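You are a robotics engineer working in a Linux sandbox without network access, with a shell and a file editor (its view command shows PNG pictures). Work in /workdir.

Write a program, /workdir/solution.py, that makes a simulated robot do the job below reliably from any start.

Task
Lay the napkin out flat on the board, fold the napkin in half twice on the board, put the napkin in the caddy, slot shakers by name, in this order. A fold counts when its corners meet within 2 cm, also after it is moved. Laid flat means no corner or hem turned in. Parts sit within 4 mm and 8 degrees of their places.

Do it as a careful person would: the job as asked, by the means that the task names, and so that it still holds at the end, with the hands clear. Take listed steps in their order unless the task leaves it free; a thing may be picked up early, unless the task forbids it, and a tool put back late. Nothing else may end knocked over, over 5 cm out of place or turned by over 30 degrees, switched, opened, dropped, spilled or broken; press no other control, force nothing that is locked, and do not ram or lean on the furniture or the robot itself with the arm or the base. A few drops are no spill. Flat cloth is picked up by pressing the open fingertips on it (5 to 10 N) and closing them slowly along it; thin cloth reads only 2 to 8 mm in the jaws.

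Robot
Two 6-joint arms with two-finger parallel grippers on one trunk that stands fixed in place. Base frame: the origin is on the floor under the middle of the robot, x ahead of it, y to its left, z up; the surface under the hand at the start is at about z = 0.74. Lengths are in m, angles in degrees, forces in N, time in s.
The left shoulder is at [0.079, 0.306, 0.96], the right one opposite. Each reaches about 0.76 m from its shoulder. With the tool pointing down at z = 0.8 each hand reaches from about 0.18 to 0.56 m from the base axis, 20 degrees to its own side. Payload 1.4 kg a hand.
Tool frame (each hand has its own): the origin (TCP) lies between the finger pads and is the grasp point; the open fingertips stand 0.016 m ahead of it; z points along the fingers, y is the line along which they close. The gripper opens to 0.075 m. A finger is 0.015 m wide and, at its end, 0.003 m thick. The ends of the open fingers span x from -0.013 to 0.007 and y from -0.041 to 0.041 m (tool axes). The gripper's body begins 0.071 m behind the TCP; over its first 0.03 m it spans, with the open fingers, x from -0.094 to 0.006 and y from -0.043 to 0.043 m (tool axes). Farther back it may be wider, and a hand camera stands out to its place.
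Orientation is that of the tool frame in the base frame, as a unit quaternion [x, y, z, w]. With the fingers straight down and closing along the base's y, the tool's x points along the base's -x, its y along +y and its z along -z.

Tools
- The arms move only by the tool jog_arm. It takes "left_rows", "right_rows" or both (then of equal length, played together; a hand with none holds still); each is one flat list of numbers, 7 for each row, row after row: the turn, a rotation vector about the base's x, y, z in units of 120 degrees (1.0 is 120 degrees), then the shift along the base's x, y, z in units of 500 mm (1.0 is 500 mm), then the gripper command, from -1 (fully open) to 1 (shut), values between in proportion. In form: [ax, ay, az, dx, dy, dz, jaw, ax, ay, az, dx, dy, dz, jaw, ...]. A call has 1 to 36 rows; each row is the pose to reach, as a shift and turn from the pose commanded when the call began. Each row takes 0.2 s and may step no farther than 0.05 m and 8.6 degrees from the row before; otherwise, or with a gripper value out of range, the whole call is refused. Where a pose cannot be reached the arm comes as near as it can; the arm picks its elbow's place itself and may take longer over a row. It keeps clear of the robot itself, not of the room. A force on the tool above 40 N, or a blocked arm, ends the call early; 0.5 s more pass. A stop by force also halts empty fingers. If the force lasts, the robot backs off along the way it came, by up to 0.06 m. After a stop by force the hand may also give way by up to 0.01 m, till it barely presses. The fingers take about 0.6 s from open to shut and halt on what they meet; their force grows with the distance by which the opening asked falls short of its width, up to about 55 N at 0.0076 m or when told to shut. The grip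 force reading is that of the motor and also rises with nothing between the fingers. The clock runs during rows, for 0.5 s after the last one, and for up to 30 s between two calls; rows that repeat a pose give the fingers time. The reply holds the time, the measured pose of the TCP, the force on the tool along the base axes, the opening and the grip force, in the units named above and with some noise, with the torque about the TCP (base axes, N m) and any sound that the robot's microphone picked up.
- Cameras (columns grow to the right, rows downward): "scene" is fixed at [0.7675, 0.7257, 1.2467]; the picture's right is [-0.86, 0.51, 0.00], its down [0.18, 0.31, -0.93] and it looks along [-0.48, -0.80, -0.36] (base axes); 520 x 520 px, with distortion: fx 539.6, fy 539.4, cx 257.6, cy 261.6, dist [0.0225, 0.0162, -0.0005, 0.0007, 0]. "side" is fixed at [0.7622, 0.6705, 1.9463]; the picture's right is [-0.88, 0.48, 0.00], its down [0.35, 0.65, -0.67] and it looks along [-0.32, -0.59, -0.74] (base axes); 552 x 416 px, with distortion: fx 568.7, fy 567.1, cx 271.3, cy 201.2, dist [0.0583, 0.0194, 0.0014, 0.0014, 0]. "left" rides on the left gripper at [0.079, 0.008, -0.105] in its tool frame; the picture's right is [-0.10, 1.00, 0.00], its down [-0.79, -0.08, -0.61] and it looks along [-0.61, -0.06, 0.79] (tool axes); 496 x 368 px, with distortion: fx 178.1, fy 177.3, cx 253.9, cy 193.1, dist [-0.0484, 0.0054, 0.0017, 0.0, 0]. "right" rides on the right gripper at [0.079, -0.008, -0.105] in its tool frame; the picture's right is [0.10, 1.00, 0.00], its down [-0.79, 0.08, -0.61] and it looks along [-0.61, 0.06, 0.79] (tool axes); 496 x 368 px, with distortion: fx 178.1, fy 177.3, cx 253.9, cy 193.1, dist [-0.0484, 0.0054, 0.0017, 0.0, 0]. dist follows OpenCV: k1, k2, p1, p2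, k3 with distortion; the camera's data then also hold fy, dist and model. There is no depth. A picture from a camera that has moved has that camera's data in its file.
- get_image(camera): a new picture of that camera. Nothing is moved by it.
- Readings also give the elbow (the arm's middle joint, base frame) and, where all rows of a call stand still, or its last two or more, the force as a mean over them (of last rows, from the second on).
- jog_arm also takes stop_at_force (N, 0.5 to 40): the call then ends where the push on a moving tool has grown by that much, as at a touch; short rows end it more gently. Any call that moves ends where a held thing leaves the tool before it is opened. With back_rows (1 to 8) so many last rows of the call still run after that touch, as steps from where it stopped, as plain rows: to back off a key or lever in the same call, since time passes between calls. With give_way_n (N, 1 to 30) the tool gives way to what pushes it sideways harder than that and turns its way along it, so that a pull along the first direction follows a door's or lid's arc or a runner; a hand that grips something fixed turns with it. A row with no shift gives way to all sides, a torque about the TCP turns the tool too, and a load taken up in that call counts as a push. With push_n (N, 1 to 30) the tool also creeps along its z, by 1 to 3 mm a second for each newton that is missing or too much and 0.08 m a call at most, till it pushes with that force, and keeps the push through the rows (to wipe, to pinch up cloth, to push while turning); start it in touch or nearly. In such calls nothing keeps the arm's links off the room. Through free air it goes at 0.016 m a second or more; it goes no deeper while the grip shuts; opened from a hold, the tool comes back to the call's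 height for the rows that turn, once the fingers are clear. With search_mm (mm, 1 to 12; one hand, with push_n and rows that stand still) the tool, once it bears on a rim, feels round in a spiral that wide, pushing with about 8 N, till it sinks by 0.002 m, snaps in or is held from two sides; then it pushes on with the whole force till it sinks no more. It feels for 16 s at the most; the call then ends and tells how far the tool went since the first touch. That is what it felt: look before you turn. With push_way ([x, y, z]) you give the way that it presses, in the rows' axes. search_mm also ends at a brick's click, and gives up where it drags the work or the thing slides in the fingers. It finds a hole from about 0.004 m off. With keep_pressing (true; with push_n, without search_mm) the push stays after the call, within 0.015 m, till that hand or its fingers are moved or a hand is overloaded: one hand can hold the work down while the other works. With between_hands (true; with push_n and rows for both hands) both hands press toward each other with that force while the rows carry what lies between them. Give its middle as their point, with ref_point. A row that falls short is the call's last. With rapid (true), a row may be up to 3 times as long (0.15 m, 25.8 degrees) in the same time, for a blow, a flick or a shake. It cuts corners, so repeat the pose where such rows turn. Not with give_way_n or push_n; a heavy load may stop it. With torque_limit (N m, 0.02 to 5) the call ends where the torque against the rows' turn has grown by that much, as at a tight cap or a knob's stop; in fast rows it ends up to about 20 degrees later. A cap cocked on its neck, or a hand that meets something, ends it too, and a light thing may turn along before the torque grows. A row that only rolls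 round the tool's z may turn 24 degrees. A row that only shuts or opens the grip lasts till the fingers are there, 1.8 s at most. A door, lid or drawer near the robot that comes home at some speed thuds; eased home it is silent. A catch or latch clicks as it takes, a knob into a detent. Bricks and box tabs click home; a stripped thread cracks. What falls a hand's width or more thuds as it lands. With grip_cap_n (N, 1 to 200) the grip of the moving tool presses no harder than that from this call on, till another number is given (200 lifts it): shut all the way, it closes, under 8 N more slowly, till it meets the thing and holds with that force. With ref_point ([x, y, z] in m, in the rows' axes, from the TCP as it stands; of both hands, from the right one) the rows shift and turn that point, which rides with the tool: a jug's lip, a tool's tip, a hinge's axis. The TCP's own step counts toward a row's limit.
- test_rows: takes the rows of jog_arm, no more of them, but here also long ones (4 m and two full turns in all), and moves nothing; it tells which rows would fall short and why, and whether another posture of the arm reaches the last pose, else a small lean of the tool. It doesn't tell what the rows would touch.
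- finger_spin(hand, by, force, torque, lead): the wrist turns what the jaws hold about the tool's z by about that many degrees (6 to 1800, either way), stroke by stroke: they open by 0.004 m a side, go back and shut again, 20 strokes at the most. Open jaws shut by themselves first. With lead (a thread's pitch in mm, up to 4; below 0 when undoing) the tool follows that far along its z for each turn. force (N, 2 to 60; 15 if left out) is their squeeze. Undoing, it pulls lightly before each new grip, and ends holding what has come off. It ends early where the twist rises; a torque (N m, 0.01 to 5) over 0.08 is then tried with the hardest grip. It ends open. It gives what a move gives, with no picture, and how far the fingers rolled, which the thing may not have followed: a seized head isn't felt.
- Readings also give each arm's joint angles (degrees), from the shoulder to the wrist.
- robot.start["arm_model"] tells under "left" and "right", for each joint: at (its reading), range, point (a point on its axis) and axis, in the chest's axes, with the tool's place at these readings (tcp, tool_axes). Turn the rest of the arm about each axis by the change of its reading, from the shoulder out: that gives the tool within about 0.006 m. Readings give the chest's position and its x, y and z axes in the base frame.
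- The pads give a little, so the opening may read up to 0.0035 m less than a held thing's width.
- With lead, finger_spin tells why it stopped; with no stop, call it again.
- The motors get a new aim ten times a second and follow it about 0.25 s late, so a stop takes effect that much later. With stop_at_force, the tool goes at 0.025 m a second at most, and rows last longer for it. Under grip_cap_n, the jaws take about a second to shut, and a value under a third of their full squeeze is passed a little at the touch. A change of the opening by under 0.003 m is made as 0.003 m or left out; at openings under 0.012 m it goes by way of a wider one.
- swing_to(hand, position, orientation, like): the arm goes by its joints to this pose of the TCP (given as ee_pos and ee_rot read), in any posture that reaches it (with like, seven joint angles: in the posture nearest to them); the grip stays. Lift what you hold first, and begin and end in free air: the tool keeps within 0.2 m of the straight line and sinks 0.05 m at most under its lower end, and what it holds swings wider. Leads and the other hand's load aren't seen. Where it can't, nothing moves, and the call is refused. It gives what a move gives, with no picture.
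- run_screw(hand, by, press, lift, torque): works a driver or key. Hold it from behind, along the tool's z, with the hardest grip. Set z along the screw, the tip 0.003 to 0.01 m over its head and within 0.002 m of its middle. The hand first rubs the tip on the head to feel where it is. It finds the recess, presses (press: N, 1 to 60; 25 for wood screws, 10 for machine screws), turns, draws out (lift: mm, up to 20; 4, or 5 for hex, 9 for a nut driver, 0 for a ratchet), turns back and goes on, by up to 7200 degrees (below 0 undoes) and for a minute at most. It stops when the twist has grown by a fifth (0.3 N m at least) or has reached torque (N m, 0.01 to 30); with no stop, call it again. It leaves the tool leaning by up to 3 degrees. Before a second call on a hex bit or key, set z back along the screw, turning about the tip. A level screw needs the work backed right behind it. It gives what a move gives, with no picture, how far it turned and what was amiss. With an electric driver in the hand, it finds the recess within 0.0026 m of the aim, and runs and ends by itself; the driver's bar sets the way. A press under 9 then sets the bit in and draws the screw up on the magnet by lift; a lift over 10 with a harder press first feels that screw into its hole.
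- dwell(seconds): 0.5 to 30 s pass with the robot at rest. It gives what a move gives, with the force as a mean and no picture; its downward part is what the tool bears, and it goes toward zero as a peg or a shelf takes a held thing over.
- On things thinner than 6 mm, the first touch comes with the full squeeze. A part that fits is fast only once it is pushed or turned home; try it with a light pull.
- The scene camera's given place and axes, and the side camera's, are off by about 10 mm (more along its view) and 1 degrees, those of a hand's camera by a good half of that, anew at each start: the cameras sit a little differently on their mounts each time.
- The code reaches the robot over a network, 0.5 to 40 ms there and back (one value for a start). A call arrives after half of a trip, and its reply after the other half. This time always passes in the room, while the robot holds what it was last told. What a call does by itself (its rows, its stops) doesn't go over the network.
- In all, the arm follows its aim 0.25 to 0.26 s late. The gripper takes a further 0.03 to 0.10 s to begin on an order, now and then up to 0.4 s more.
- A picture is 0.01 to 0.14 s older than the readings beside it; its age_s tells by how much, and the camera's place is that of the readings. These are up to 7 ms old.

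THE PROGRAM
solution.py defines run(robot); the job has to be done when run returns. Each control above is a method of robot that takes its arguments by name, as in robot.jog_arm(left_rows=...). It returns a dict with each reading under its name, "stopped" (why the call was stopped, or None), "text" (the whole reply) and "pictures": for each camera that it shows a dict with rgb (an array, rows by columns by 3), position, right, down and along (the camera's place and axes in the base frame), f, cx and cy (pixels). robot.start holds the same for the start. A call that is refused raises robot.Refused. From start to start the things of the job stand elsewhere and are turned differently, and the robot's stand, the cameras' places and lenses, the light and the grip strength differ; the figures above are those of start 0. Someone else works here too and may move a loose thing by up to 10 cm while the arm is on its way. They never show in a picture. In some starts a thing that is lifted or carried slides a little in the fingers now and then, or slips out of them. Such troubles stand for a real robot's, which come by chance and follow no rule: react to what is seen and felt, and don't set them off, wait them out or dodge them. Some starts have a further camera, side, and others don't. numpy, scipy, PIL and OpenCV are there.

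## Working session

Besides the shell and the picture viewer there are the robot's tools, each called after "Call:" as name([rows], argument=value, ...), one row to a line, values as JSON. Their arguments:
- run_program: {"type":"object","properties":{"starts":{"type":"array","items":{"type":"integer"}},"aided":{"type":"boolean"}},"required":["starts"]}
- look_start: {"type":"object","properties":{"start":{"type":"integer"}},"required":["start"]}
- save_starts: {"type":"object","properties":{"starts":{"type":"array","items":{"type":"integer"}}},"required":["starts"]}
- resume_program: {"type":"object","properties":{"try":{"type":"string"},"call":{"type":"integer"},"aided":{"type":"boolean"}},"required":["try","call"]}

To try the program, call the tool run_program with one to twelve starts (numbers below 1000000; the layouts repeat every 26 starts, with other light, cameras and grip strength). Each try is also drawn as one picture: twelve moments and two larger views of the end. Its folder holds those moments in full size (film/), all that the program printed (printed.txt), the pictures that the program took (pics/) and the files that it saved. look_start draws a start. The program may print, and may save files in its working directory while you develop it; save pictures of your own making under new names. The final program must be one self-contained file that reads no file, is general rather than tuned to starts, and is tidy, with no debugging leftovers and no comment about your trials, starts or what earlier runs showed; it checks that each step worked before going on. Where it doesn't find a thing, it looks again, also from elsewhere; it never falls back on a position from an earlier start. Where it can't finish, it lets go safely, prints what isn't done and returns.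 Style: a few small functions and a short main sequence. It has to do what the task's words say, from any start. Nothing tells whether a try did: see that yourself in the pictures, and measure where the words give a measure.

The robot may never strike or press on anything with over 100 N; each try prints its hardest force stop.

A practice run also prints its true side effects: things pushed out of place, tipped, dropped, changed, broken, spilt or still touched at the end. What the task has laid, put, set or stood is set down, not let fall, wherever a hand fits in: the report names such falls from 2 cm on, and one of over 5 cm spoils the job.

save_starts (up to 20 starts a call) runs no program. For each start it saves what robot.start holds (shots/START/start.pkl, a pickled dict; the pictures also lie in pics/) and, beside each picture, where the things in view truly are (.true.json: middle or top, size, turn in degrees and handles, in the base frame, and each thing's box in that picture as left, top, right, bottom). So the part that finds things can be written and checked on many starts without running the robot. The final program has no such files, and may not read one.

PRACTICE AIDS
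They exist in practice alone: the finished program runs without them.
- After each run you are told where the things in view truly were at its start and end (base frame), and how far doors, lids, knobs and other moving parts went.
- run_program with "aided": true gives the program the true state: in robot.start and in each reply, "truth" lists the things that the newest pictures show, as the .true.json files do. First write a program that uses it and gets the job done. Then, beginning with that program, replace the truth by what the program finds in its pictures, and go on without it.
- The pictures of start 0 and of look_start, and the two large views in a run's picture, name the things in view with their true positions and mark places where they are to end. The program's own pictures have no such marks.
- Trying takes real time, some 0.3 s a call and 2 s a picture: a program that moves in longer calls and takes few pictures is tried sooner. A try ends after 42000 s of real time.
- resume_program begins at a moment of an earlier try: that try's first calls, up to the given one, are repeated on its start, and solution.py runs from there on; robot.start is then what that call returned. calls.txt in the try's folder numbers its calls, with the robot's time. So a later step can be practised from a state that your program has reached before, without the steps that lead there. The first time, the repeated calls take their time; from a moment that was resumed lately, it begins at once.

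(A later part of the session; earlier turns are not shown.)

```bash
cd /workdir; cat exp/base.py exp/wrap.py exp/f1.py exp/p7.py
```

```text
X, Y = np.eye(3)[:2]
START = int(os.getcwd().split("start")[-1].split("_")[0]) if "start" in os.getcwd() else 0
def state(rig, tag, cams=()):
    for c in cams or ("scene",):
        im = SPY[0].get_image(camera=c)["pictures"][c]["rgb"]
        if cams: cv2.imwrite("s%03d_%s_%s.png" % (SPY[0].n, tag, c), im[..., ::-1])
    C = truth("napkin", "own_corners"); B = truth("board", "top")
    d = lambda i, j: int(round(1000 * np.linalg.norm(C[i] - C[j])))
    log("@" + tag, ((C - B) * 1000).round().astype(int).tolist(), "sides", [d(0, 1), d(1, 2), d(2, 3), d(3, 0)], "diag", [d(0, 2), d(1, 3)],
        "open", truth("napkin", "lies_open"), "top", int(1000 * (truth("napkin", "top_z") - BOARD_Z)))
    return C
def resumed(robot, run, k):
    import glob
    return restore(robot, sorted(glob.glob("/workdir/runs/%s_start%d/cp*.pkl" % (run, START)))[k], START)[0]
def variant():
    L = open("/workdir/tmp/queue.txt").read().split("\n"); open("/workdir/tmp/queue.txt", "w").write("\n".join(L[1:]))
    log("variant", L[0]); return eval("dict(" + L[0] + ")")
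def spread(C):
    return int(1000 * max(np.linalg.norm(a - b) for a in C for b in C))

def truth_now(rig):
    SPY[0].get_image(camera="scene"); return truth("napkin", "own_corners")
def pairs(rig, tag):
    """corners relative to the board, in the order far-left, near-left, near-right, far-right of the flat napkin"""
    C = truth_now(rig)[[1, 2, 3, 0]]; D = ((C - board_top(rig)[:3, 3]) * 1000).round().astype(int)
    log("#" + tag, D.tolist(), "L", (D[0] - D[1]).tolist(), "R", (D[3] - D[2]).tolist(), "spread", spread(C)); return C
AID = [True]
def note(rig, tag, views, napkin=None, point=None):
    C = None
    line = ""
    if SPY[0].truth:
        C = truth("napkin", "own_corners"); B = board_top(rig)[:3, 3]
        err = [int(1000 * np.linalg.norm((C - p)[:, :2], axis=1).min()) for p in napkin.corners] if napkin else None
        line = "z%s open %.2f err %s" % (((C - B)[:, 2] * 1000).round().astype(int), truth("napkin", "lies_open"), np.array(err))
    if napkin: log("@" + tag[:6], line, "A%.2f" % napkin.area, (napkin.sides() * 1000).astype(int), "b%s" % np.array([int(1000 * napkin.bluntness(k)) for k in range(4)]))
    pickle.dump(dict(views=[dict(v.__dict__, rgb=v.rgb.astype(np.float16), free=v.free.astype(np.uint8)) for v in views], state=rig.world.state, C=C, open=truth("napkin", "lies_open") if C is not None else 0), open("k%03d_%s.pkl" % (SPY[0].n, tag), "wb"))
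    z = BOARD_Z if point is None else point[2]
    g = Grid(board_top(rig)[:3, 3] if point is None else point, (0.44, 0.44) if point is None else (0.3, 0.3), 0.001); P = [g.picture(v, z + 0.002) for v in views]
    w = [s * (1e-6 + np.exp(-np.linalg.norm(g.xy - v.place[:2] - [0.05, 0], axis=-1) / 0.01 + 20)) for (c, s), v in zip(P, views)]
    im = np.clip(sum(c * k[..., None] for (c, s), k in zip(P, w)) / (sum(w)[..., None] + 1e-12), 0, 255).astype(np.uint8)[..., ::-1].copy()
    for c in [] if C is None else C: cv2.circle(im, tuple(int(k) for k in g.cell(c)[::-1]), 4, (0, 255, 0), 1)
    for c in napkin.corners if napkin else []: cv2.circle(im, tuple(int(k) for k in g.cell(c)[::-1]), 2, (255, 255, 0), -1)
    cv2.imwrite("s%03d_%s.png" % (SPY[0].n, tag), im[::-1, ::-1]); checkpoint(rig)
TAG = ["start"]
_nob = napkin_on_board
def napkin_on_board(rig, views):
    n = _nob(rig, views); RIG[:] = [rig]; note(rig, TAG[0], views, n); return n
_pick_up = pick_up
def pick_up(rig, pinches, *a, **k):
    ok = _pick_up(rig, pinches, *a, **k)
    log("pick", ok, [(h[0], "t%d" % round(np.degrees(np.arccos(-p.pose(rig, h)[2, 2]))), ((rig.tip(h) - p.middle - p.drift * p.bite)[:2] * 1000).round().astype(int).tolist(), rig.gap(h)) for h, p in pinches.items()])
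    return ok
def tagged(name):
    f = globals()[name]
    def g(*a, **k):
        TAG[0] = name[:11]; return f(*a, **k)
    globals()[name] = g
for name in ("draw_corners_out", "unroll_corner", "fold", "slide", "push_away", "draw_into_caddy"): tagged(name)

PAR = dict(d1=0.027, d2=0.032, slope2=0.002, spring=0.9, h=0.012,
           path=[(-0.09, 0.335), (-0.065, 0.3), (0.005, 0.255), (0.13, 0.14), (0.09, 0.13), (0.04, 0.1)],
           carry=[(-0.06, 0.12, 0.049), (-0.01, 0.01, 0.034), (0.09, -0.09, 0.014)])
def snap2(tag, cam="scene"):
    im = SPY[0].get_image(camera=cam)["pictures"][cam]
    if cam != "scene":
        return cv2.imwrite("s%03d_%s.png" % (SPY[0].n, tag), cv2.resize(im["rgb"][10:330, 94:414], (440, 440))[..., ::-1])
    v = View(im); u = v.project(truth("napkin", "own_corners").mean(0) + 0.02 * UP).astype(int)
    a = np.pad(im["rgb"], ((120, 120), (120, 120), (0, 0)))[u[1]:u[1] + 240, u[0]:u[0] + 240]
    if a.size: cv2.imwrite("s%03d_%s.png" % (SPY[0].n, tag), cv2.resize(a, (440, 440))[..., ::-1])
def probe(tag):
    rig = RIG[0]; snap2("p" + tag); C = truth("napkin", "own_corners"); B = board_top(rig)[:3, 3]
    log("#" + tag, ((C - B) * 1000).round().astype(int).tolist(), "tips", [((rig.tip(h) - B) * 1000).round().astype(int).tolist() for h in HANDS], [rig.gap(h) for h in HANDS]); return C
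def result(rig, tag):
    C = truth_now(rig); D = ((C - board_top(rig)[:3, 3]) * 1000).round().astype(int)
    order = min(([0, 1, 2, 3], [0, 3, 1, 2], [0, 2, 1, 3]), key=lambda o: np.linalg.norm(D[o[0]] - D[o[1]]) + np.linalg.norm(D[o[2]] - D[o[3]]))
    log("=" + tag, D.tolist(), "pairs", [(D[order[k]] - D[order[k + 1]]).tolist() for k in (0, 2)], "spread", spread(C), "open", truth("napkin", "lies_open"), "top", int(1000 * (truth("napkin", "top_z") - BOARD_Z)))

def shaker_truth(rig):
    SPY[0].get_image(camera="scene"); return {t["name"].split()[0]: t for t in SPY[0].truth if t["name"].endswith("shaker")}
def in_caddy(p):
    c = [t for t in SPY[0].truth + SPY[0].start.get("truth", []) if t["name"] == "caddy"][0]; o = np.array(c["top"]) + [0.036, 0, -0.006] if "top" in c else np.array(c["centre"]) - [0, 0, 0.015]
    return np.array(p) - o
def held_truth():
    S = [t for t in SPY[0].truth if t["name"].endswith("shaker")]
    t = max(S, key=lambda t: t["centre"][2]) if HELD[0] is None else ([t for t in S if t["name"].startswith(HELD[0])] or [None])[0]
    return t and (t["name"][:3], (in_caddy(t["centre"]) * 1000).round().astype(int).tolist(), t["tilt"])
HELD = [None]
def aligned(rig, hand, miss):
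    if SPY[0].truth: log("  miss", (miss * 1000).round(1), "true", held_truth(), "gap", rig.gap(hand))
def pressed(rig, hand, h):
    snap2("pressed", hand)
    if SPY[0].truth: log("  pressed %.1f" % (h * 1000), "true", held_truth(), "F", rig.reading[hand + "_contact_force"])
def taken(rig, hand, tilt, name):
    HELD[0] = name; log("taken", hand, tilt, name, hand and rig.gap(hand), hand and hand in rig.loads and (rig.loads[hand][8:].mean(0) * 1000).round(1)); checkpoint(rig)
_look = Rig.look
def look(self, hand, rough=False):
    v = _look(self, hand, rough)
    if TAG[0] == "shakers":
        pickle.dump(dict(view=dict(v.__dict__, rgb=v.rgb.astype(np.float16), free=v.free.astype(np.uint8)), state=self.world.state, hand=hand, truth=SPY[0].truth, load=self.loads.get(hand)), open("v%03d.pkl" % SPY[0].n, "wb"))
    return v
Rig.look = look
_cbp = cap_by_parallax
def cap_by_parallax(views, near):
    r = _cbp(views, near); log("  cap", None if r is None else ((r - near) * 1000).round(1), None if r is None else round(r[2], 3)); return r
def stage(rig, name, f, *a):
    try: return f(rig, *a)
    except Unfinished as e: log("UNFINISHED", name, e)
def saved_napkin(rig, run, call):
    import glob
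    views = []
    for d in pickle.load(open(glob.glob("/workdir/runs/%s_start%d/k%03d_*.pkl" % (run, START, call))[0], "rb"))["views"]:
        v = View.__new__(View); v.__dict__.update(d, rgb=d["rgb"].astype(np.float32), free=d["free"].astype(np.float32)); views.append(v)
    return _nob(rig, views)
def at_call(robot, run, call):
    rig = restore(robot, "/workdir/runs/%s_start%d/cp%03d.pkl" % (run, START, call), START)[0]; log("clock", time.strftime("%H:%M:%S")); return rig
def first_pinch(rig, hand, corner, hem, V):
    side = side_of(hand); kind, d, inset = V.get(hand[0], ("diag", 0.027, 0) if hand == "left" else ("ridge", 0.045, 0.012))
    if kind == "diag": return hem_pinch(corner, hem[:3, :3] @ direction(180 - 45 * side + inset * side), d, 45 * side, 0)
    if kind == "ridge":
        m = corner + inset * (hem[:3, :3] @ direction(-45 * side)); a = hem[:3, :3] @ direction(45 * side)
        return Pinch(m - d / 2 * a, m + d / 2 * a, -45 * side)
def fold1(rig, napkin, V):
    TAG[0] = "fold1"
    corners = {"left": napkin.corners[1], "right": napkin.corners[2]}
    hem = hem_frame(corners); width = NAPKIN_SIDE
    pinches = {hand: first_pinch(rig, hand, corner, hem, V) for hand, corner in corners.items()}
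    if pick_up(rig, pinches):
        grips = {}; probe("lifted")
        for hand, pinch in pinches.items():
            held = pinch.middle + pinch.drift * pinch.bite
            inset = (held - corners[hand]) @ hem[:3, :3] * [1, 1, 0]
            R = hem[:3, :3].T @ rig.tool(hand)[:3, :3]
            grips[hand] = pose(inset - R @ TIP, R)
        place = hem_place(rig, width, 0.32) + [0.01, 0.015, 0]
        paths = {hand: [shifted(rig.tool(hand), [0.04, 0, 0.15])] + [shifted(T, place + [x, side_of(hand) * width / 2, z - (apply(T, TIP)[0] - 0.019) * (z > 0.2)])
                 for x, z in [(-0.09, 0.335), (-0.065, 0.3), (0.005, 0.255), (0.13, 0.14), (0.11, 0.125)]] for hand, T in grips.items()}
        rig.go(paths, 0.1)
        for steps in ([(0.07, 0.105), (0.035, 0.07)], [(0.015, 0.035), (0, V.get("h1", 0.014))]):
            below = lower_corners(rig); hem = hem_frame(below)
            log("below", [((below[h] - board_top(rig)[:3, 3])[:2] * 1000).round() for h in HANDS], "place", ((place - board_top(rig)[:3, 3]) * 1000).round()); 
            paths = {hand: [pose(below[hand], hem[:3, :3]) @ shifted(T, [x - 0.006, 0.005 * side_of(hand), z]) for x, z in steps] for hand, T in grips.items()}
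            rig.go(paths, 0.06)
        rig.settle({hand: path[-1] for hand, path in paths.items()}); probe("placed")
    let_go(rig, pinches)
def fold_middle(rig, strip, V):
    C = strip.corners; bite = V.get("bite", 0.06)
    near, far = (C[1] + C[2]) / 2, (C[0] + C[3]) / 2; along = unit(C[1] - C[2]); inward = np.cross(along, UP)
    centre = near + V.get("f", 0.5) * ((far - near) @ inward) * inward
    hand = min(HANDS, key=lambda hand: max(rig.distance(hand, centre + y * along) for y in (0.06, -0.14)))
    pinch = Pinch(centre - bite / 2 * along, centre + bite / 2 * along, 0)
    if pick_up(rig, {hand: pinch}):
        snap2("held", hand); probe("held"); L = NAPKIN_SIDE / 2 - bite / 2
        P = lambda y, z: tool_pose(centre + y * along + z * UP, pinch.heading)
        if V.get("low"):
            rig.go({hand: [P(0, 0.06), P(0, L - 0.01)]}, 0.1); probe("top"); steps = [(-0.04, L - 0.01), (-0.1, L - 0.04), (-0.15, 0.04), (-0.165, 0.02)]
        else:
            rig.go({hand: [P(0, 0.08), P(0.01, L + 0.03), P(0.07, L + 0.035)]}, 0.1); probe("top"); steps = [(0.045, L - 0.005), (-0.025, L - 0.05), (-0.1, 0.025), (-0.13, 0.018)]
        rig.go({hand: [P(y, z) for y, z in steps]}, V.get("speed", 0.1)); probe("down"); snap2("down", hand)
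    rig.grip({hand: 0.03}, rows=3); rig.rise([hand], CLEAR_Z, 0.1)
def fold_flip(rig, strip, V):
    C = strip.corners; along = unit(C[1] - C[2]); inward = np.cross(along, UP); hand = "right"; h = V.get("h", 0.012)
    if "yaw" in V:
        m = C[2] + V["inset"] * unit(along + inward); a = unit(inward - along); pinch = Pinch(m - 0.0225 * a, m + 0.0225 * a, 45); a = m
        offset = V["inset"] * unit(inward - along)
    else:
        start = strip.outline[np.linalg.norm(strip.outline - (C[2] + V["f"] * (C[3] - C[2])), axis=1).argmin()]
        pinch = hem_pinch(start, np.cross(unit(C[3] - C[2]), UP), V["d"], 0, 0.003); a = at_height(pinch.first, BOARD_Z)
        offset = (np.linalg.norm(start - C[2]) - 0.006) * inward - (V["d"] + 0.012) * along
    if pick_up(rig, {hand: pinch}):
        snap2("held", hand); probe("held"); end = C[1]
        def P(t):
            b = end + offset; mid, L = (a + b) / 2, (b - a) / 2
            return tool_pose(mid - L * np.cos(t) + (h + V.get("k", 0.95) * np.linalg.norm(L) * np.sin(t)) * UP, pinch.heading + V.get("yaw", 0) * np.clip(t / np.pi * 2 - 0.5, 0, 1))
        rig.go({hand: [P(t) for t in np.radians([20, 45, 70, 90])]}, 0.1); probe("top")
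        rig.go({hand: [P(t) for t in np.radians([105, 120, 140, 165, 180])]}, 0.1); rig.settle({hand: rig.eased(hand, P(np.pi))}, 0.002)
        probe("down"); snap2("down", hand)
    rig.grip({hand: 0.05}, rows=4); rig.rise([hand], CLEAR_Z, 0.1)
LR = ("ridge", 0.045, 0.012)
VARIANTS = [dict(bite=0.06), dict(bite=0.045, l=LR), dict(bite=0.075), dict(f=0.35, l=LR), dict(f=0.65), dict(low=1, l=LR), dict(bite=0.075, f=0.4, speed=0.2), dict(f=0.2, l=LR),
            dict(flip=1, yaw=90, inset=0.012), dict(flip=1, yaw=-90, inset=0.012, l=LR), dict(flip=1, yaw=0, inset=0.015), dict(flip=1, d=0.036, f=0.35, k=1.0, h=0.02, l=LR)]
def experiment(robot):
    V = VARIANTS[(START // 26 - 1) % len(VARIANTS)]; log("V", V); CAP[0] = 200
    rig = Rig(robot); survey(rig); RIG[:] = [rig]
    n = lay_flat(rig); log("FLAT"); CAP[0] = 300
    n = push_away(rig, n); fold1(rig, n, V); TAG[0] = "strip"; n = see_napkin(rig); result(rig, "strip")
    TAG[0] = "fold2"; (fold_flip if V.get("flip") else fold_middle)(rig, n, V); TAG[0] = "square"; n = see_napkin(rig); result(rig, "square")
```

```bash
cd /workdir; cat parts/60_cloth.py
```

```text
# ---------------------------------------------------------------- handling the napkin

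def pressing(newtons):
    return {"push_n": newtons, "push_way": [0, 0, -1]}


class Pinch:
    """Two places for the open fingertips; `share` is how much of the way between them the first finger goes."""

    def __init__(self, first, second, facing, share=0.5):
        self.first, self.least_tilt = first, 0
        self.middle, self.across = (first + second) / 2, unit((second - first) * [1, 1, 0])
        self.bite, self.slope = np.linalg.norm(second - first), np.arcsin(unit(second - first)[2])
        self.heading = facing + wrap(heading_of(self.across) + 90 - facing, 180)
        self.drift = (share - 0.5) * self.across

    def pose(self, rig, hand):
        """The most upright pose for this pinch that the arm reaches."""
        poses = [leaned(tool_pose(self.middle, self.heading, tilt), self.slope * np.cross(self.across, UP))
                 for tilt in range(self.least_tilt, 48, 3)]
        return next((T for T in poses if rig.reaches(hand, T) and rig.reaches(hand, shifted(T, 0.04 * UP))), poses[-1])

    def rows(self, openings):
        """Rows in which the jaws go through these openings while the fingers keep to their shares."""
        return [(np.r_[self.drift * (openings[0] - opening), 0, 0, 0], opening) for opening in openings[1:]]


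def hem_pinch(hem, outward, depth, facing, slope=0.004):
    """One finger holds the cloth down; the other, on the bare board, pushes all layers of the hem up to it."""
    return Pinch(hem - depth * outward + slope * UP, hem + 0.012 * outward, facing, share=0)


def pick_up(rig, pinches):
    """Presses the fingertips on the cloth and closes them; returns whether every hand holds some."""
    board = board_top(rig)
    poses = {hand: pinch.pose(rig, hand) for hand, pinch in pinches.items()}
    rig.openings.update({hand: pinch.bite for hand, pinch in pinches.items()})
    if rig.travel({hand: shifted(T, 0.05 * UP) for hand, T in poses.items()}):
        return False
    views = [rig.look(hand) for hand in pinches]
    above = {hand: shifted(board_top(rig) @ np.linalg.inv(board) @ T, 0.013 * UP) for hand, T in poses.items()}
    if rig.go(above, 0.1):
        return False
    rig.settle(above)
    rig.grip({hand: pinch.bite for hand, pinch in pinches.items()}, rows=7, **pressing(7))
    steps = np.r_[np.linspace(1, 0, int(max(pinch.bite for pinch in pinches.values()) / 0.0042) + 1), 0, 0, 0]
    if rig.jog({hand: pinch.rows(pinch.bite * steps) for hand, pinch in pinches.items()}, **pressing(7)):
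        rig.grip(dict.fromkeys(pinches, 0.0), rows=3)
    rig.rise(pinches, BOARD_Z + 0.024, 0.05)
    return holds_cloth(rig, pinches)


def holds_cloth(rig, hands):
    return all(0.0006 < rig.gap(hand) < 0.01 for hand in hands)


def let_go(rig, pinches):
    """Brings what the hands still hold down to the board, opens the jaws the way they closed and lifts them away."""
    high = [hand for hand in pinches if holds_cloth(rig, [hand]) and rig.tip(hand)[2] > BOARD_Z + 0.02]
    if high:
        rig.go({hand: tool_pose(onto_board(rig, rig.tip(hand), 0.03) + 0.012 * UP, pinches[hand].heading) for hand in high}, 0.1)
    shut = {hand: pinch for hand, pinch in pinches.items() if rig.openings[hand] == 0}
    if shut:
        rig.jog({hand: pinch.rows(np.r_[0, np.linspace(0.013, pinch.bite, 5), pinch.bite]) for hand, pinch in shut.items()})
    rig.rise(pinches, CLEAR_Z, 0.1)


def onto_board(rig, point, margin):
    """The nearest point of the board's top that keeps this margin to its edges."""
    board, play = board_top(rig), BOARD_SIZE[:2] / 2 - margin
    return apply(board, [*np.clip(apply(np.linalg.inv(board), at_height(point, BOARD_Z))[:2], -play, play), 0])


def all_on_board(rig, points, margin):
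    return all(np.linalg.norm(onto_board(rig, point, margin) - point) < 1e-4 for point in points)


def place_on_board(rig, size, wished):
    """The frame of the place nearest to `wished` where a cloth of this size lies well on the board."""
    return pose(onto_board(rig, wished, np.divide(size, 2) + 0.016), board_top(rig)[:3, :3])


def stroke(rig, start, end):
    """Presses the shut fingertips on the cloth and slides it over the board."""
    hand = min(HANDS, key=lambda hand: max(rig.distance(hand, start), rig.distance(hand, end)))
    far = max(start, end, key=lambda point: rig.distance(hand, point))
    heading = 0 if rig.distance(hand, far) < 0.58 else rig.bearing(hand, far) - 90 * side_of(hand)
    above = {hand: shifted(rig.eased(hand, tool_pose(far + 0.015 * UP, heading)), start - far)}
    rig.openings[hand] = 0.0
    if not rig.travel(above):
        rig.settle(above, 0.002)
        rig.grip({hand: 0.0}, rows=8, **pressing(5))
        for share in (1, 0.7):
            if rig.go({hand: shifted(rig.tool(hand), share * (end - rig.tip(hand)) * [1, 1, 0])}, 0.06, **pressing(3)):
                break
    rig.rise([hand], BOARD_Z + 0.03, 0.08)


def draw_corners_out(rig, napkin):
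    """Draws each corner that needs it to its place on the board, the farthest first; returns the napkin as it then lies."""
    waiting = np.ones(4)
    for _ in range(4):
        place = place_on_board(rig, NAPKIN_SIDE + 0.01, (0.42, 0))
        local = apply(np.linalg.inv(place), napkin.corners) * CORNER_SIGNS
        missing = waiting * np.linalg.norm(np.maximum(NAPKIN_SIDE / 2 - local[:, :2], 0), axis=1)
        k = missing.argmax()
        if missing[k] < 0.009:
            break
        start = onto_board(rig, napkin.corners[k] + 0.016 * napkin.inward(k), 0.008)
        stroke(rig, start, apply(place, CORNER_SIGNS[k] * (NAPKIN_SIDE / 2 - 0.01)))
        napkin, waiting[k] = see_napkin(rig), 0
    return napkin


def unroll_corner(rig, napkin, k):
    """Slides the cloth inward from beside a corner, so that what is tucked under there rolls out."""
    hems = [unit(napkin.corners[(k + step) % 4] - napkin.corners[k]) for step in (1, -1)]
    way = unit((napkin.shortfalls()[[k, k - 1]] + 0.015) @ hems)
    start = napkin.corners[k] + 0.035 * (hems[0] + hems[1]) + 0.02 * way
    stroke(rig, start, start + 0.09 * way)


def lay_flat(rig):
    """Spreads the napkin by its corners till it lies flat; returns it as it lies."""
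    napkin, unrolled = see_napkin(rig), np.zeros(4)
    for attempt in range(10):
        napkin = draw_corners_out(rig, napkin)
        if napkin.is_flat() and all_on_board(rig, napkin.corners, 0.006):
            return napkin
        if napkin.area > 0.8 or attempt > 1:
            k = np.argmax(napkin.flaws() - 0.02 * unrolled)
            unroll_corner(rig, napkin, k)
            napkin, unrolled[k] = see_napkin(rig), unrolled[k] + 1
    raise Unfinished("the napkin does not lie flat")


# ---------------------------------------------------------------- folding

HEM_X = 0.255                                      # a hem nearer to the robot than this is hard to pinch


def push_away(rig, napkin):
    """Slides the flat napkin till both hands have room at its near hem; returns it as it lies."""
    for _ in range(3):
        short = HEM_X - napkin.corners[1:3, 0].min()
        if short < 0.01:
            break
        start = onto_board(rig, napkin.side_middle(3) - 0.07 * AHEAD, short + 0.03)
        stroke(rig, start, start + (short + 0.01) * AHEAD)
        napkin = see_napkin(rig)
    return napkin


def slide(rig, start, end, angle=0):
    """Presses the open fingertips on folded cloth and moves it as a whole, turning it by this angle."""
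    hand = min(HANDS, key=lambda hand: max(rig.distance(hand, start), rig.distance(hand, end)))
    heading = rig.bearing(hand, start) / 2 - angle / 2
    above = {hand: rig.eased(hand, tool_pose(start + 0.015 * UP, heading))}
    rig.openings[hand] = FULL_OPENING
    if not rig.travel(above):
        rig.settle(above, 0.002)
        rig.grip({hand: FULL_OPENING}, rows=8, **pressing(6))
        path = [tool_pose(rig.tip(hand) + share * (end - start), heading + share * angle) for share in np.linspace(0, 1, 26)[1:]]
        rig.go({hand: path}, 0.06, **pressing(5))
    rig.rise([hand], BOARD_Z + 0.035, 0.08)


def hem_place(rig, width, least_x):
    """The middle of a near hem that lies on the board and as straight ahead of the robot as may be."""
    return place_on_board(rig, (0.04, width + 0.01), (least_x, 0))[:3, 3]


def turn_strip(rig, strip):
    """Turns the once folded napkin clockwise till one end faces the robot; returns it as it lies."""
    for _ in range(5):
        goal = hem_place(rig, NAPKIN_SIDE / 2, HEM_X + 0.025) + NAPKIN_SIDE / 2 * AHEAD
        angle, hem = wrap(60 - strip.axis, 180) - 60, strip.corners[1:3]
        if abs(angle) < 10 and abs(strip.middle - goal)[1] < 0.03 and hem[:, 0].min() > HEM_X and all_on_board(rig, hem, 0.012):
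            break
        slide(rig, strip.middle, goal, np.clip(1.4 * angle, -120, 120))
        strip = see_napkin(rig)
    return strip


def hem_frame(corners):
    """The frame of a near hem, from its left and right corner."""
    left, right = corners["left"], corners["right"]
    return pose((left + right) / 2, turn(np.radians(heading_of(left - right) - 90) * UP))


def corner_pinch(rig, hand, corner, hem, narrow):
    """A pinch of a near corner. Hands that work close together pinch square to the hem and lean apart."""
    side = side_of(hand)
    if narrow or rig.distance(hand, corner) > 0.49:
        facing = -90 * side if narrow else rig.bearing(hand, corner)
        pinch = hem_pinch(corner - 0.012 * side * hem[:3, 1], -hem[:3, 0], PAR["d2"], facing, PAR["slope2"] * narrow)
    else:
        pinch = hem_pinch(corner, hem[:3, :3] @ direction(180 - 45 * side), PAR["d1"], 45 * side, 0)
    pinch.least_tilt = 24 * narrow
    return pinch


def lower_corners(rig):
    """The near corners of the half that lies on the board, each seen by the hand above it."""
    seen = {hand: napkin_on_board(rig, [rig.look(hand)]) for hand in HANDS}
    return all(seen.values()) and {hand: napkin.farthest(direction(135 * side_of(hand))) for hand, napkin in seen.items()}


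def drape(rig, grips, width):
    """Lets the cloth hang from the hands, lays its lower half on the board and brings the held hem half way back."""
    place = hem_place(rig, width, 0.35 if width < 0.2 else 0.32)
    paths = {hand: [shifted(rig.tool(hand), [0.04, 0, 0.15])] + [shifted(T, place + [x, 0, z]) for x, z in PAR["path"]]
             for hand, T in grips.items()}
    return not rig.go(paths, 0.1) and holds_cloth(rig, HANDS)


def lay_on_lower_corners(rig, grips, corners):
    """Lowers the held corners onto the ones that lie on the board, in steps, looking at those before each."""
    width = np.linalg.norm(corners["left"] - corners["right"])
    for step in ([0.008, 0, 0.05], [0, 0, PAR["h"]], [0, 0, PAR["h"]]):
        below = lower_corners(rig); probe("step")
        if not below:
            return
        hem = hem_frame(below)
        if width < 0.2:
            below["right"] = below["left"] - width * hem[:3, 1]
        targets = {hand: pose(below[hand] + step, hem[:3, :3]) @ shifted(T, -corners[hand]) for hand, T in grips.items()}
        rig.go(targets, 0.06)
    rig.settle(targets); probe("placed")


def fold(rig, napkin, width):
    """Lifts the cloth by its near corners, drapes it and lays these corners on the other two."""
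    corners = {"left": napkin.corners[1], "right": napkin.corners[2]}
    hem = hem_frame(corners)
    pinches = {hand: corner_pinch(rig, hand, corner, hem, width < 0.2) for hand, corner in corners.items()}
    if pick_up(rig, pinches):
        grips = {}
        for hand, pinch in pinches.items():
            corners[hand] = side_of(hand) * width / 2 * LEFT
            inset = (pinch.first - napkin.corners[1 + (hand == "right")]) @ hem[:3, :3] * [1, 1, 0]
            R = hem[:3, :3].T @ rig.tool(hand)[:3, :3]
            grips[hand] = pose(corners[hand] + PAR["spring"] * inset - R @ TIP, R)
        if drape(rig, grips, width):
            lay_on_lower_corners(rig, grips, corners)
    let_go(rig, pinches)


def draw_into_caddy(rig, napkin):
    """Draws the folded napkin by its closed corner over the rim of the caddy, low, so that it keeps its folds."""
    corner = napkin.farthest(direction(-45))
    path = apply(compartment(rig), PAR["carry"])
    hand = min(HANDS, key=lambda hand: max(rig.distance(hand, corner), rig.distance(hand, path[-1])))
    pinch = hem_pinch(corner, unit(corner - napkin.middle), 0.035, 45)
    if pick_up(rig, {hand: pinch}):
        rig.go({hand: [tool_pose(at_height(rig.tip(hand), 0.79), pinch.heading)] +
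                [tool_pose(point, heading) for point, heading in zip(path, (20, 35, 45))]}, 0.08)
        probe("carried")
    rig.grip({hand: 0.04}, rows=4)
    rig.rise([hand], CLEAR_Z, 0.1)
```

```bash
cd /workdir; cat parts/10_geometry.py parts/20_view.py parts/30_world.py
```

```text
"""Lay a napkin flat, fold it twice, put it in the caddy and slot the shakers by name."""
import cv2
import numpy as np
from scipy import ndimage
from scipy.optimize import linear_sum_assignment
from scipy.spatial.transform import Rotation

HANDS = ("left", "right")
AHEAD, LEFT, UP = np.eye(3)
TABLE_Z = 0.74
BOARD_SIZE = np.array([0.38, 0.40, 0.022])
CADDY_SIZE = np.array([0.33, 0.26, 0.03])
COMPARTMENT_MIDDLE = np.array([-0.036, 0.0, 0.006])
NAPKIN_SIDE = 0.318
CORNER_SIGNS = np.array([[1, 1, 0], [-1, 1, 0], [-1, -1, 0], [1, -1, 0]])      # anticlockwise from the far left
BOARD_Z = TABLE_Z + BOARD_SIZE[2]
CLEAR_Z = 0.88                                     # fingertips at this height pass over everything
PLATFORM_EDGE = np.array([0.165, 0.0, 0.875])      # the upper front edge of the robot's own platform
FULL_OPENING = 0.075
TIP = np.array([0.0, 0.0, 0.016])                  # between the fingertips, in tool axes
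FINGER_POINT = np.array([0.004, 0.039, 0.016])     # the point of an open finger that its camera sees
CAMERA_PLACE = np.array([0.079, 0.0, -0.105])


class Unfinished(Exception):
    """A step could not be done."""


# ---------------------------------------------------------------- geometry

def unit(v):
    v = np.asarray(v, float)
    return v / (np.linalg.norm(v, axis=-1, keepdims=True) + 1e-12)


def at_height(xy, z):
    return np.array([xy[0], xy[1], z])


def turn(rotvec):
    return cv2.Rodrigues(np.asarray(rotvec, float))[0]


def rotvec_of(R):
    return Rotation.from_matrix(R).as_rotvec()


def direction(degrees):
    return np.array([np.cos(np.radians(degrees)), np.sin(np.radians(degrees)), 0.0])


def heading_of(v):
    return np.degrees(np.arctan2(v[1], v[0]))


def wrap(degrees, period=360):
    return (degrees + period / 2) % period - period / 2


def pose(position, R=None):
    T = np.eye(4)
    T[:3, 3] = position
    if R is not None:
        T[:3, :3] = R
    return T


def apply(T, points):
    return np.asarray(points, float) @ T[:3, :3].T + T[:3, 3]


def shifted(T, step):
    return pose(T[:3, 3] + step, T[:3, :3])


def nudged(T, twist):
    return pose(T[:3, 3] + twist[:3], turn(twist[3:]) @ T[:3, :3])


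def leaned(T, rotvec):
    """The tool turned about its fingertips."""
    R = turn(rotvec) @ T[:3, :3]
    return pose(apply(T, TIP) - R @ TIP, R)


def tool_pose(point, heading, tilt=0.0, held=TIP):
    """The tool with its point `held` at `point`, its fingers leaning by `tilt` toward `heading`."""
    R = turn(np.radians(heading) * UP) @ turn([0, -np.radians(tilt), 0]) @ np.diag([-1.0, 1.0, -1.0])
    return pose(point - R @ held, R)


class Arm:
    """The kinematics of one arm, with the errors by which it differs from its readings."""

    JOINTS = [0, 1, 3, 4, 5, 6]
    # Spread of: joint offsets, sag of three joints, shift and lean of the base, shift and turn of the camera.
    ERROR_SPREAD = np.r_[np.radians([1, 1, 1, 2, 2, 2.5]), [0.02, 0.02, 0.05], [0.006] * 3, [0.008, 0.015],
                         [0.006, 0.006, 0.015], [0.012] * 3]

    def __init__(self, model, chest):
        self.home = np.radians(model["at"])[self.JOINTS]
        self.limits = np.radians(model["range"])[self.JOINTS]
        self.limits[2, 0] = np.radians(33)          # a straighter elbow makes the arm unsteady
        self.points = np.array(model["point"])[self.JOINTS] + chest
        self.axes = unit(np.array(model["axis"])[self.JOINTS])
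        self.tool = pose(np.add(model["tcp"], chest), Rotation.from_matrix(np.transpose(model["tool_axes"])).as_matrix())
        self.base = self.points[0]

    def chain(self, q):
        T, points, axes = np.eye(4), [], []
        for point, axis, angle in zip(self.points, self.axes, q - self.home):
            points.append(apply(T, point))
            axes.append(T[:3, :3] @ axis)
            R = turn(axis * angle)
            T = T @ pose(point - R @ point, R)
        return T @ self.tool, np.array(points), np.array(axes)

    def correction(self, q, errors):
        """The transform from the tool's pose as read to its true pose."""
        read, points, axes = self.chain(q)
        lever = ((points[5] + 0.05 * read[:3, 2] - points[1:4]) * np.cross(axes[1:4], UP)).sum(1)
        true = self.chain(q + errors[:6] + np.r_[0, errors[6:9] * lever, 0, 0])[0]
        R = turn([errors[12], errors[13], 0])
        return pose(self.base - R @ self.base + errors[9:12], R) @ true @ np.linalg.inv(read)

    def solve(self, target, margin=0.03):
        """Joint angles for a pose, and by how far (m) they miss it."""
        offset = target[:3, 3] - self.base
        q = np.array([np.arctan2(offset[1], offset[0]) * self.axes[0, 2], 0.4, 1.4, 1.0, 1.57, 0.0])
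        for _ in range(30):
            T, points, axes = self.chain(q)
            error = np.r_[target[:3, 3] - T[:3, 3], 0.2 * rotvec_of(target[:3, :3] @ T[:3, :3].T)]
            jacobian = np.vstack([np.cross(axes, T[:3, 3] - points).T, 0.2 * axes.T])
            step = np.linalg.solve(jacobian.T @ jacobian + 2e-4 * np.eye(6), jacobian.T @ error)
            moved = np.clip(q + step * min(1, 0.6 / (np.abs(step).max() + 1e-9)), *(self.limits + [margin, -margin]).T)
            if np.abs(moved - q).max() < 1e-3:
                break
            q = moved
        return q, np.linalg.norm(error)


# ---------------------------------------------------------------- pictures

def sample(image, uv):
    uv = np.asarray(uv, np.float32)
    flat = uv if uv.ndim == 3 else uv.reshape(-1, 1, 2)
    values = cv2.remap(image, flat, None, cv2.INTER_LINEAR, borderMode=cv2.BORDER_CONSTANT)
    return values.reshape(uv.shape[:-1] + image.shape[2:])


def tones(rgb):
    """Brightness, and the logs of red over green and of green over blue."""
    logs = np.log(np.maximum(rgb, 0) + 4)
    return rgb.max(-1), logs[..., 0] - logs[..., 1], logs[..., 1] - logs[..., 2]


def is_board(rgb):
    value, red, yellow = tones(rgb)
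    return (value > 45) & (yellow > 0.14) & (red > 0.06) & (red < 0.08 + 0.75 * yellow)


def is_caddy(rgb):
    value, red, yellow = tones(rgb)
    return (value > 15) & (red > 0.15) & (yellow > 0.04) & (red > 0.08 + 0.75 * yellow)


def is_check(rgb):
    """The red and pink squares of the napkin."""
    value, red, yellow = tones(rgb)
    return (value > 30) & (red > 0.22) & (yellow < 0.04 + 0.1 * red)


def is_table(rgb):
    value, red, yellow = tones(rgb)
    return (value > 55) & (np.abs(red) < 0.11) & (np.abs(yellow) < 0.14)


class View:
    """A picture and the pose of the camera that took it."""

    def __init__(self, picture):
        self.rgb = picture["rgb"].astype(np.float32)
        self.focal = np.array([picture["f"], picture.get("fy", picture["f"])])
        self.centre = np.array([picture["cx"], picture["cy"]])
        self.dist = np.array(picture.get("dist", np.zeros(5)), float)
        axes = np.transpose([picture["right"], picture["down"], picture["along"]])
        self.pose = pose(picture["position"], Rotation.from_matrix(axes).as_matrix())
        self.free = np.ones(self.rgb.shape[:2], np.float32)

    @property
    def place(self):
        return self.pose[:3, 3]

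    def project(self, points, T=None):
        T = self.pose if T is None else T
        local = (np.asarray(points) - T[:3, 3]) @ T[:3, :3]
        x, y = np.moveaxis(local[..., :2] / np.maximum(local[..., 2:], 1e-3), -1, 0)
        k1, k2, p1, p2, k3 = self.dist
        r = np.minimum(x * x + y * y, 5)
        scale = 1 + r * (k1 + r * (k2 + r * k3))
        bent = [x * scale + 2 * p1 * x * y + p2 * (r + 2 * x * x), y * scale + p1 * (r + 2 * y * y) + 2 * p2 * x * y]
        return np.stack(bent, -1) * self.focal + self.centre

    def rays(self, uv):
        flat = ((np.asarray(uv, float) - self.centre) / self.focal).reshape(-1, 1, 2)
        flat = cv2.undistortPointsIter(flat, np.eye(3), self.dist, None, None, (3, 30, 1e-9)).reshape(-1, 2)
        return np.c_[flat, np.ones(len(flat))] @ self.pose[:3, :3].T

    def on_plane(self, uv, z):
        rays = self.rays(uv)
        return self.place + rays * ((z - self.place[2]) / rays[:, 2:])

    def colours(self, points):
        """The colour at each point, and whether the point is in free view."""
        uv = self.project(points)
        return sample(self.rgb, uv), (sample(self.free, uv) > 0.99) & self.faces(points)

    def faces(self, points):
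        """Whether the points lie in front of the camera and clear of the robot's platform."""
        rays = np.asarray(points) - self.place
        passing = self.place[0] + rays[..., 0] * np.clip((PLATFORM_EDGE[2] - self.place[2]) / rays[..., 2], 0, 1)
        return (rays @ self.pose[:3, 2] > 0.03) & (passing > PLATFORM_EDGE[0])

    def hide(self, points, margin=3):
        """Marks the hull of these points as covered."""
        hull = cv2.convexHull(np.clip(self.project(points), -2000, 2000).astype(np.int32))
        cv2.fillConvexPoly(self.free, hull, 0)
        cv2.polylines(self.free, [hull], True, 0, 2 * margin)

    def hide_gripper(self, tool, opening, margin=3):
        for side in (-1, 1):
            inner = opening / 2
            tip = [[x, side * (inner + y), 0.016] for x in (-0.013, 0.006) for y in (0, 0.003)]
            root = [[x, side * (inner + y), -0.071] for x in (-0.094, 0.006) for y in (0, 0.024)]
            self.hide(apply(tool, tip + root), margin)
        body = [[x, y, z] for x in (-0.094, 0.006) for y in (-0.05, 0.05) for z in (-0.066, -0.13)]
        self.hide(apply(tool, body), margin)


class Grid:
    """A level raster on which pictures are laid out as seen from above; rows run along x, columns along y."""

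    def __init__(self, middle, size, step):
        self.step = step
        self.origin = np.asarray(middle[:2]) - np.asarray(size[:2]) / 2
        self.shape = tuple(np.round(np.asarray(size[:2]) / step).astype(int) + 1)
        self.xy = self.place(np.stack(np.indices(self.shape), -1))

    def place(self, cell):
        return self.origin + np.asarray(cell) * self.step

    def cell(self, xy):
        return (np.asarray(xy)[..., :2] - self.origin) / self.step

    def picture(self, view, z):
        return view.colours(np.dstack([self.xy, np.full(self.shape, z)]))

    def peak(self, score):
        return self.place(np.unravel_index(np.argmax(score), self.shape))


def white_of(view):
    """The colour cast of a camera, taken from the pale table top."""
    rgb, seen = Grid((0.5, 0), (0.5, 1.6), 0.01).picture(view, TABLE_Z)
    value, red, yellow = tones(rgb)
    rgb = rgb[seen & (value < 250) & (np.abs(red - 0.05) < 0.2) & (np.abs(yellow - 0.08) < 0.25)]
    if len(rgb) < 20:
        return np.ones(3, np.float32)
    rgb = rgb[rgb[:, 1] >= np.percentile(rgb[:, 1], 60)]
    return np.median(rgb / rgb[:, 1:2], axis=0).astype(np.float32)


def find_checks(views):
    """The rough middle of the napkin: the place where red and white squares lie thickest together."""
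    grid, score = Grid((0.45, 0), (0.8, 1.6), 0.004), 0
    for view in views:
        rgb, seen = grid.picture(view, BOARD_Z + 0.01)
        red, white = (ndimage.uniform_filter(1.0 * (seen & test(rgb)), 8) for test in (is_check, is_table))
        score = score + ndimage.gaussian_filter(red * white, 14)
    return grid.peak(score) if score.max() > 0.02 else None


def find_rectangle(views, belongs, size, near, within):
    """The rough middle of a rectangle of this size and colour that has bare table around it."""
    grid = Grid(near, size[:2] + 2 * within + 0.06, 0.005)
    inside, around = np.zeros(grid.shape), np.zeros(grid.shape)
    for view in views:
        rgb, seen = grid.picture(view, BOARD_Z)
        cloth = ndimage.uniform_filter(1.0 * is_check(rgb), 9) * (belongs is is_board) > 0.1
        thing, table = belongs(rgb) | cloth, is_table(rgb) & ~cloth
        inside += seen * (1.0 * thing - table)
        around += seen * (1.0 * table - thing)

    def total(image, extra):
        window = np.round((size[:2] + extra) / grid.step).astype(int)
        return ndimage.uniform_filter(image, window, mode="constant") * window.prod()

    score = total(inside, 0) + 2 * (total(around, 0.06) - total(around, 0))
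    score[np.linalg.norm(grid.xy - near, axis=-1) > within] = 0
    return grid.peak(score) if score.max() > 0.2 * size[:2].prod() / grid.step ** 2 else None


def box_outline(size, eye, count=36):
    """Points on the outline of a box as seen from `eye`, with their outward and lengthwise directions."""
    rows = []
    for axis, sign in ((0, 1), (0, -1), (1, 1), (1, -1)):
        out, along = sign * np.eye(3)[axis], np.eye(3)[1 - axis]
        middle = out * size[axis] / 2
        middle = middle + UP * (0 if (eye - middle) @ out > 0 else size[2])
        rows += [(middle + s * size[1 - axis] * along, out, along) for s in np.linspace(-0.47, 0.47, count)]
    return np.moveaxis(np.array(rows), 1, 0)


def find_edges(view, points, outward, along, belongs, reach):
    """Seeks the step from a thing's colour to the table's across each outline point."""
    uv = view.project(points)
    tangent = unit(view.project(points + 1e-3 * along) - uv)
    normal = tangent[:, ::-1] * [-1, 1]
    normal *= np.sign(((view.project(points + 1e-3 * outward) - uv) * normal).sum(1))[:, None]
    steps = np.arange(-reach - 4, reach + 4.1, 0.5)
    line = uv[:, None] + steps[:, None] * normal[:, None]
    rgb = sum(sample(view.rgb, line + k * tangent[:, None]) for k in (-1.5, 0, 1.5)) / 3
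    free = sample(view.free, line) > 0.99
    signal = rgb @ ([1, 1, -2] if belongs is is_board else [0, -1, 0])
    drop = -ndimage.gaussian_filter1d(signal, 1.8, axis=1, order=1)
    fits = np.roll(belongs(rgb) & free, 5, 1) & np.roll(is_table(rgb) & free, -5, 1)
    fits &= (drop > 1.5) & (drop >= np.roll(drop, 1, 1)) & (drop >= np.roll(drop, -1, 1))
    fits[:, :8] = fits[:, -8:] = False
    found = fits.any(1) & view.faces(points + 0.005 * outward)
    best = np.where(fits, drop, 0).argmax(1)[found]
    before, peak, after = (drop[found, best + k] for k in (-1, 0, 1))
    offset = steps[best] + 0.25 * (before - after) / (before - 2 * peak + after - 1e-9)
    return found, uv[found] + offset[:, None] * normal[found], normal[found]


def find_fingertip(brightness, near):
    """The point of the dark finger that stands near this pixel."""
    left, top = np.round(near).astype(int) - [30, 28]
    patch = cv2.GaussianBlur(brightness, (0, 0), 0.6)[top:top + 70, left:left + 60]
    patch = cv2.resize(patch, None, fx=4, fy=4, interpolation=cv2.INTER_CUBIC)
    dark, behind = np.percentile(patch, 4), np.median(patch[:110])
    for _ in range(2):
        labels, count = ndimage.label(patch < (dark + behind) / 2)
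        feet = np.bincount(labels[-1], minlength=count + 1)[1:]
        if not feet.any():
            return None
        rows, columns = np.nonzero(labels == 1 + feet.argmax())
        row, column = rows.min(), columns[rows < rows.min() + 8].mean()
        if row < 16 or not 12 < column < 228:
            return None
        behind = np.median(patch[row - 14:row - 8, int(column) - 12:int(column) + 12])
    return np.array([left + column / 4 - 0.375, top + row / 4 - 0.5]) if behind > dark + 40 else None


# ---------------------------------------------------------------- calibration

class World:
    """Estimates the arms' errors and the poses of board and caddy together, from the hands' pictures."""

    PARTS = {"left": slice(0, 20), "right": slice(20, 40), "board": slice(40, 43), "caddy": slice(43, 46)}
    BOXES = {"board": (BOARD_SIZE, is_board), "caddy": (CADDY_SIZE, is_caddy)}
    PLAY = np.r_[[0.001] * 3, [0.003] * 3]          # what the joints' play adds to one picture
    LOST = np.array([0.025, 0.025, 0.06])

    def __init__(self, start):
        self.arms = {hand: Arm(start["arm_model"][hand], start["chest position"]) for hand in HANDS}
        self.state = np.zeros(46)
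        self.covariance = np.diag(np.r_[Arm.ERROR_SPREAD, Arm.ERROR_SPREAD, self.LOST, self.LOST] ** 2)

    def reset(self, name, xy):
        part = self.PARTS[name]
        self.state[part] = [xy[0], xy[1], 0]
        self.covariance[part, :] = self.covariance[:, part] = 0
        self.covariance[part, part] = np.diag(self.LOST ** 2)

    def loosen(self):
        """Allows for board and caddy having slid a little."""
        self.covariance[40:, 40:] += np.diag(np.tile([0.003, 0.003, 0.008], 2) ** 2)

    def frame(self, name, state=None):
        """The frame of the board or caddy, at the middle of its underside."""
        x, y, yaw = (self.state if state is None else state)[self.PARTS[name]]
        return pose([x, y, TABLE_Z], turn(yaw * UP))

    def correction(self, hand, q, state=None):
        return self.arms[hand].correction(q, (self.state if state is None else state)[self.PARTS[hand]])

    def mount(self, hand, state=None):
        """The true camera in the frame of the camera as given."""
        errors = (self.state if state is None else state)[self.PARTS[hand]]
        return pose(errors[14:17], turn(errors[17:20]))

    def update(self, measure, parts, rounds):
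        """An iterated Kalman update. `measure(state, round)` gives a residual function of the state and the play."""
        prior = np.r_[self.state, np.zeros(6)]
        information = np.zeros((52, 52))
        information[:46, :46] = np.linalg.inv(self.covariance)
        information[46:, 46:] = np.diag(self.PLAY ** -2.0)
        active = np.r_[tuple(self.PARTS[part] for part in parts) + (slice(46, 52),)]
        state, total = prior.copy(), information
        for scale in rounds:
            residual = measure(state, scale)
            for _ in range(3):
                error = residual(state)
                jacobian = np.zeros((len(error), 52))
                for k in active:
                    jacobian[:, k] = (residual(state + 1e-5 * np.eye(52)[k]) - error) / 1e-5
                weighted = jacobian.T / (1 + (error / scale) ** 2)
                total = information + weighted @ jacobian
                state -= np.linalg.solve(total, weighted @ error + information @ (state - prior))
        self.state, self.covariance = state[:46], np.linalg.inv(total)[:46, :46]
        return state

    def register(self, hand, view, q, rough=False):
        """Fits a hand's picture to the outlines of board and caddy; returns how many edge points of each were found and in view."""
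        given, counts = view.given_pose, {}

        def camera(state):
            return nudged(self.correction(hand, q, state) @ given @ self.mount(hand, state), state[46:])

        def measure(state, scale):
            view.pose, edges = camera(state), {}
            for name, (size, belongs) in self.BOXES.items():
                T = self.frame(name, state)
                points, outward, along = box_outline(size, apply(np.linalg.inv(T), view.place))
                found, uv, normal = find_edges(view, apply(T, points), outward @ T[:3, :3].T, along @ T[:3, :3].T,
                                               belongs, round(6 * scale))
                edges[name] = points[found], uv, normal
                counts[name] = found.sum(), view.colours(apply(T, points))[1].sum()

            def residual(state):
                T = camera(state)
                return np.concatenate([((view.project(apply(self.frame(name, state), points), T) - uv) * normal).sum(1)
                                       for name, (points, uv, normal) in edges.items()])
            return residual

        view.pose = camera(self.update(measure, (hand, "board", "caddy"), (5, 3, 1.5, 0.5) if rough else (1.5, 0.5)))
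        return counts

    def register_fingers(self, hand, view, brightness):
        """Fits the camera's mount to where it sees the open fingertips; returns whether it saw both."""
        points = apply(view.tool_in_camera, [FINGER_POINT * [1, -1, 1], FINGER_POINT])
        seen = [find_fingertip(brightness, uv) for uv in view.project(points, self.mount(hand))]
        if any(tip is None for tip in seen):
            return False
        self.update(lambda *_: lambda state: 2 * (view.project(points, self.mount(hand, state)) - seen).ravel(),
                    (hand,), (100,))
        return True
```

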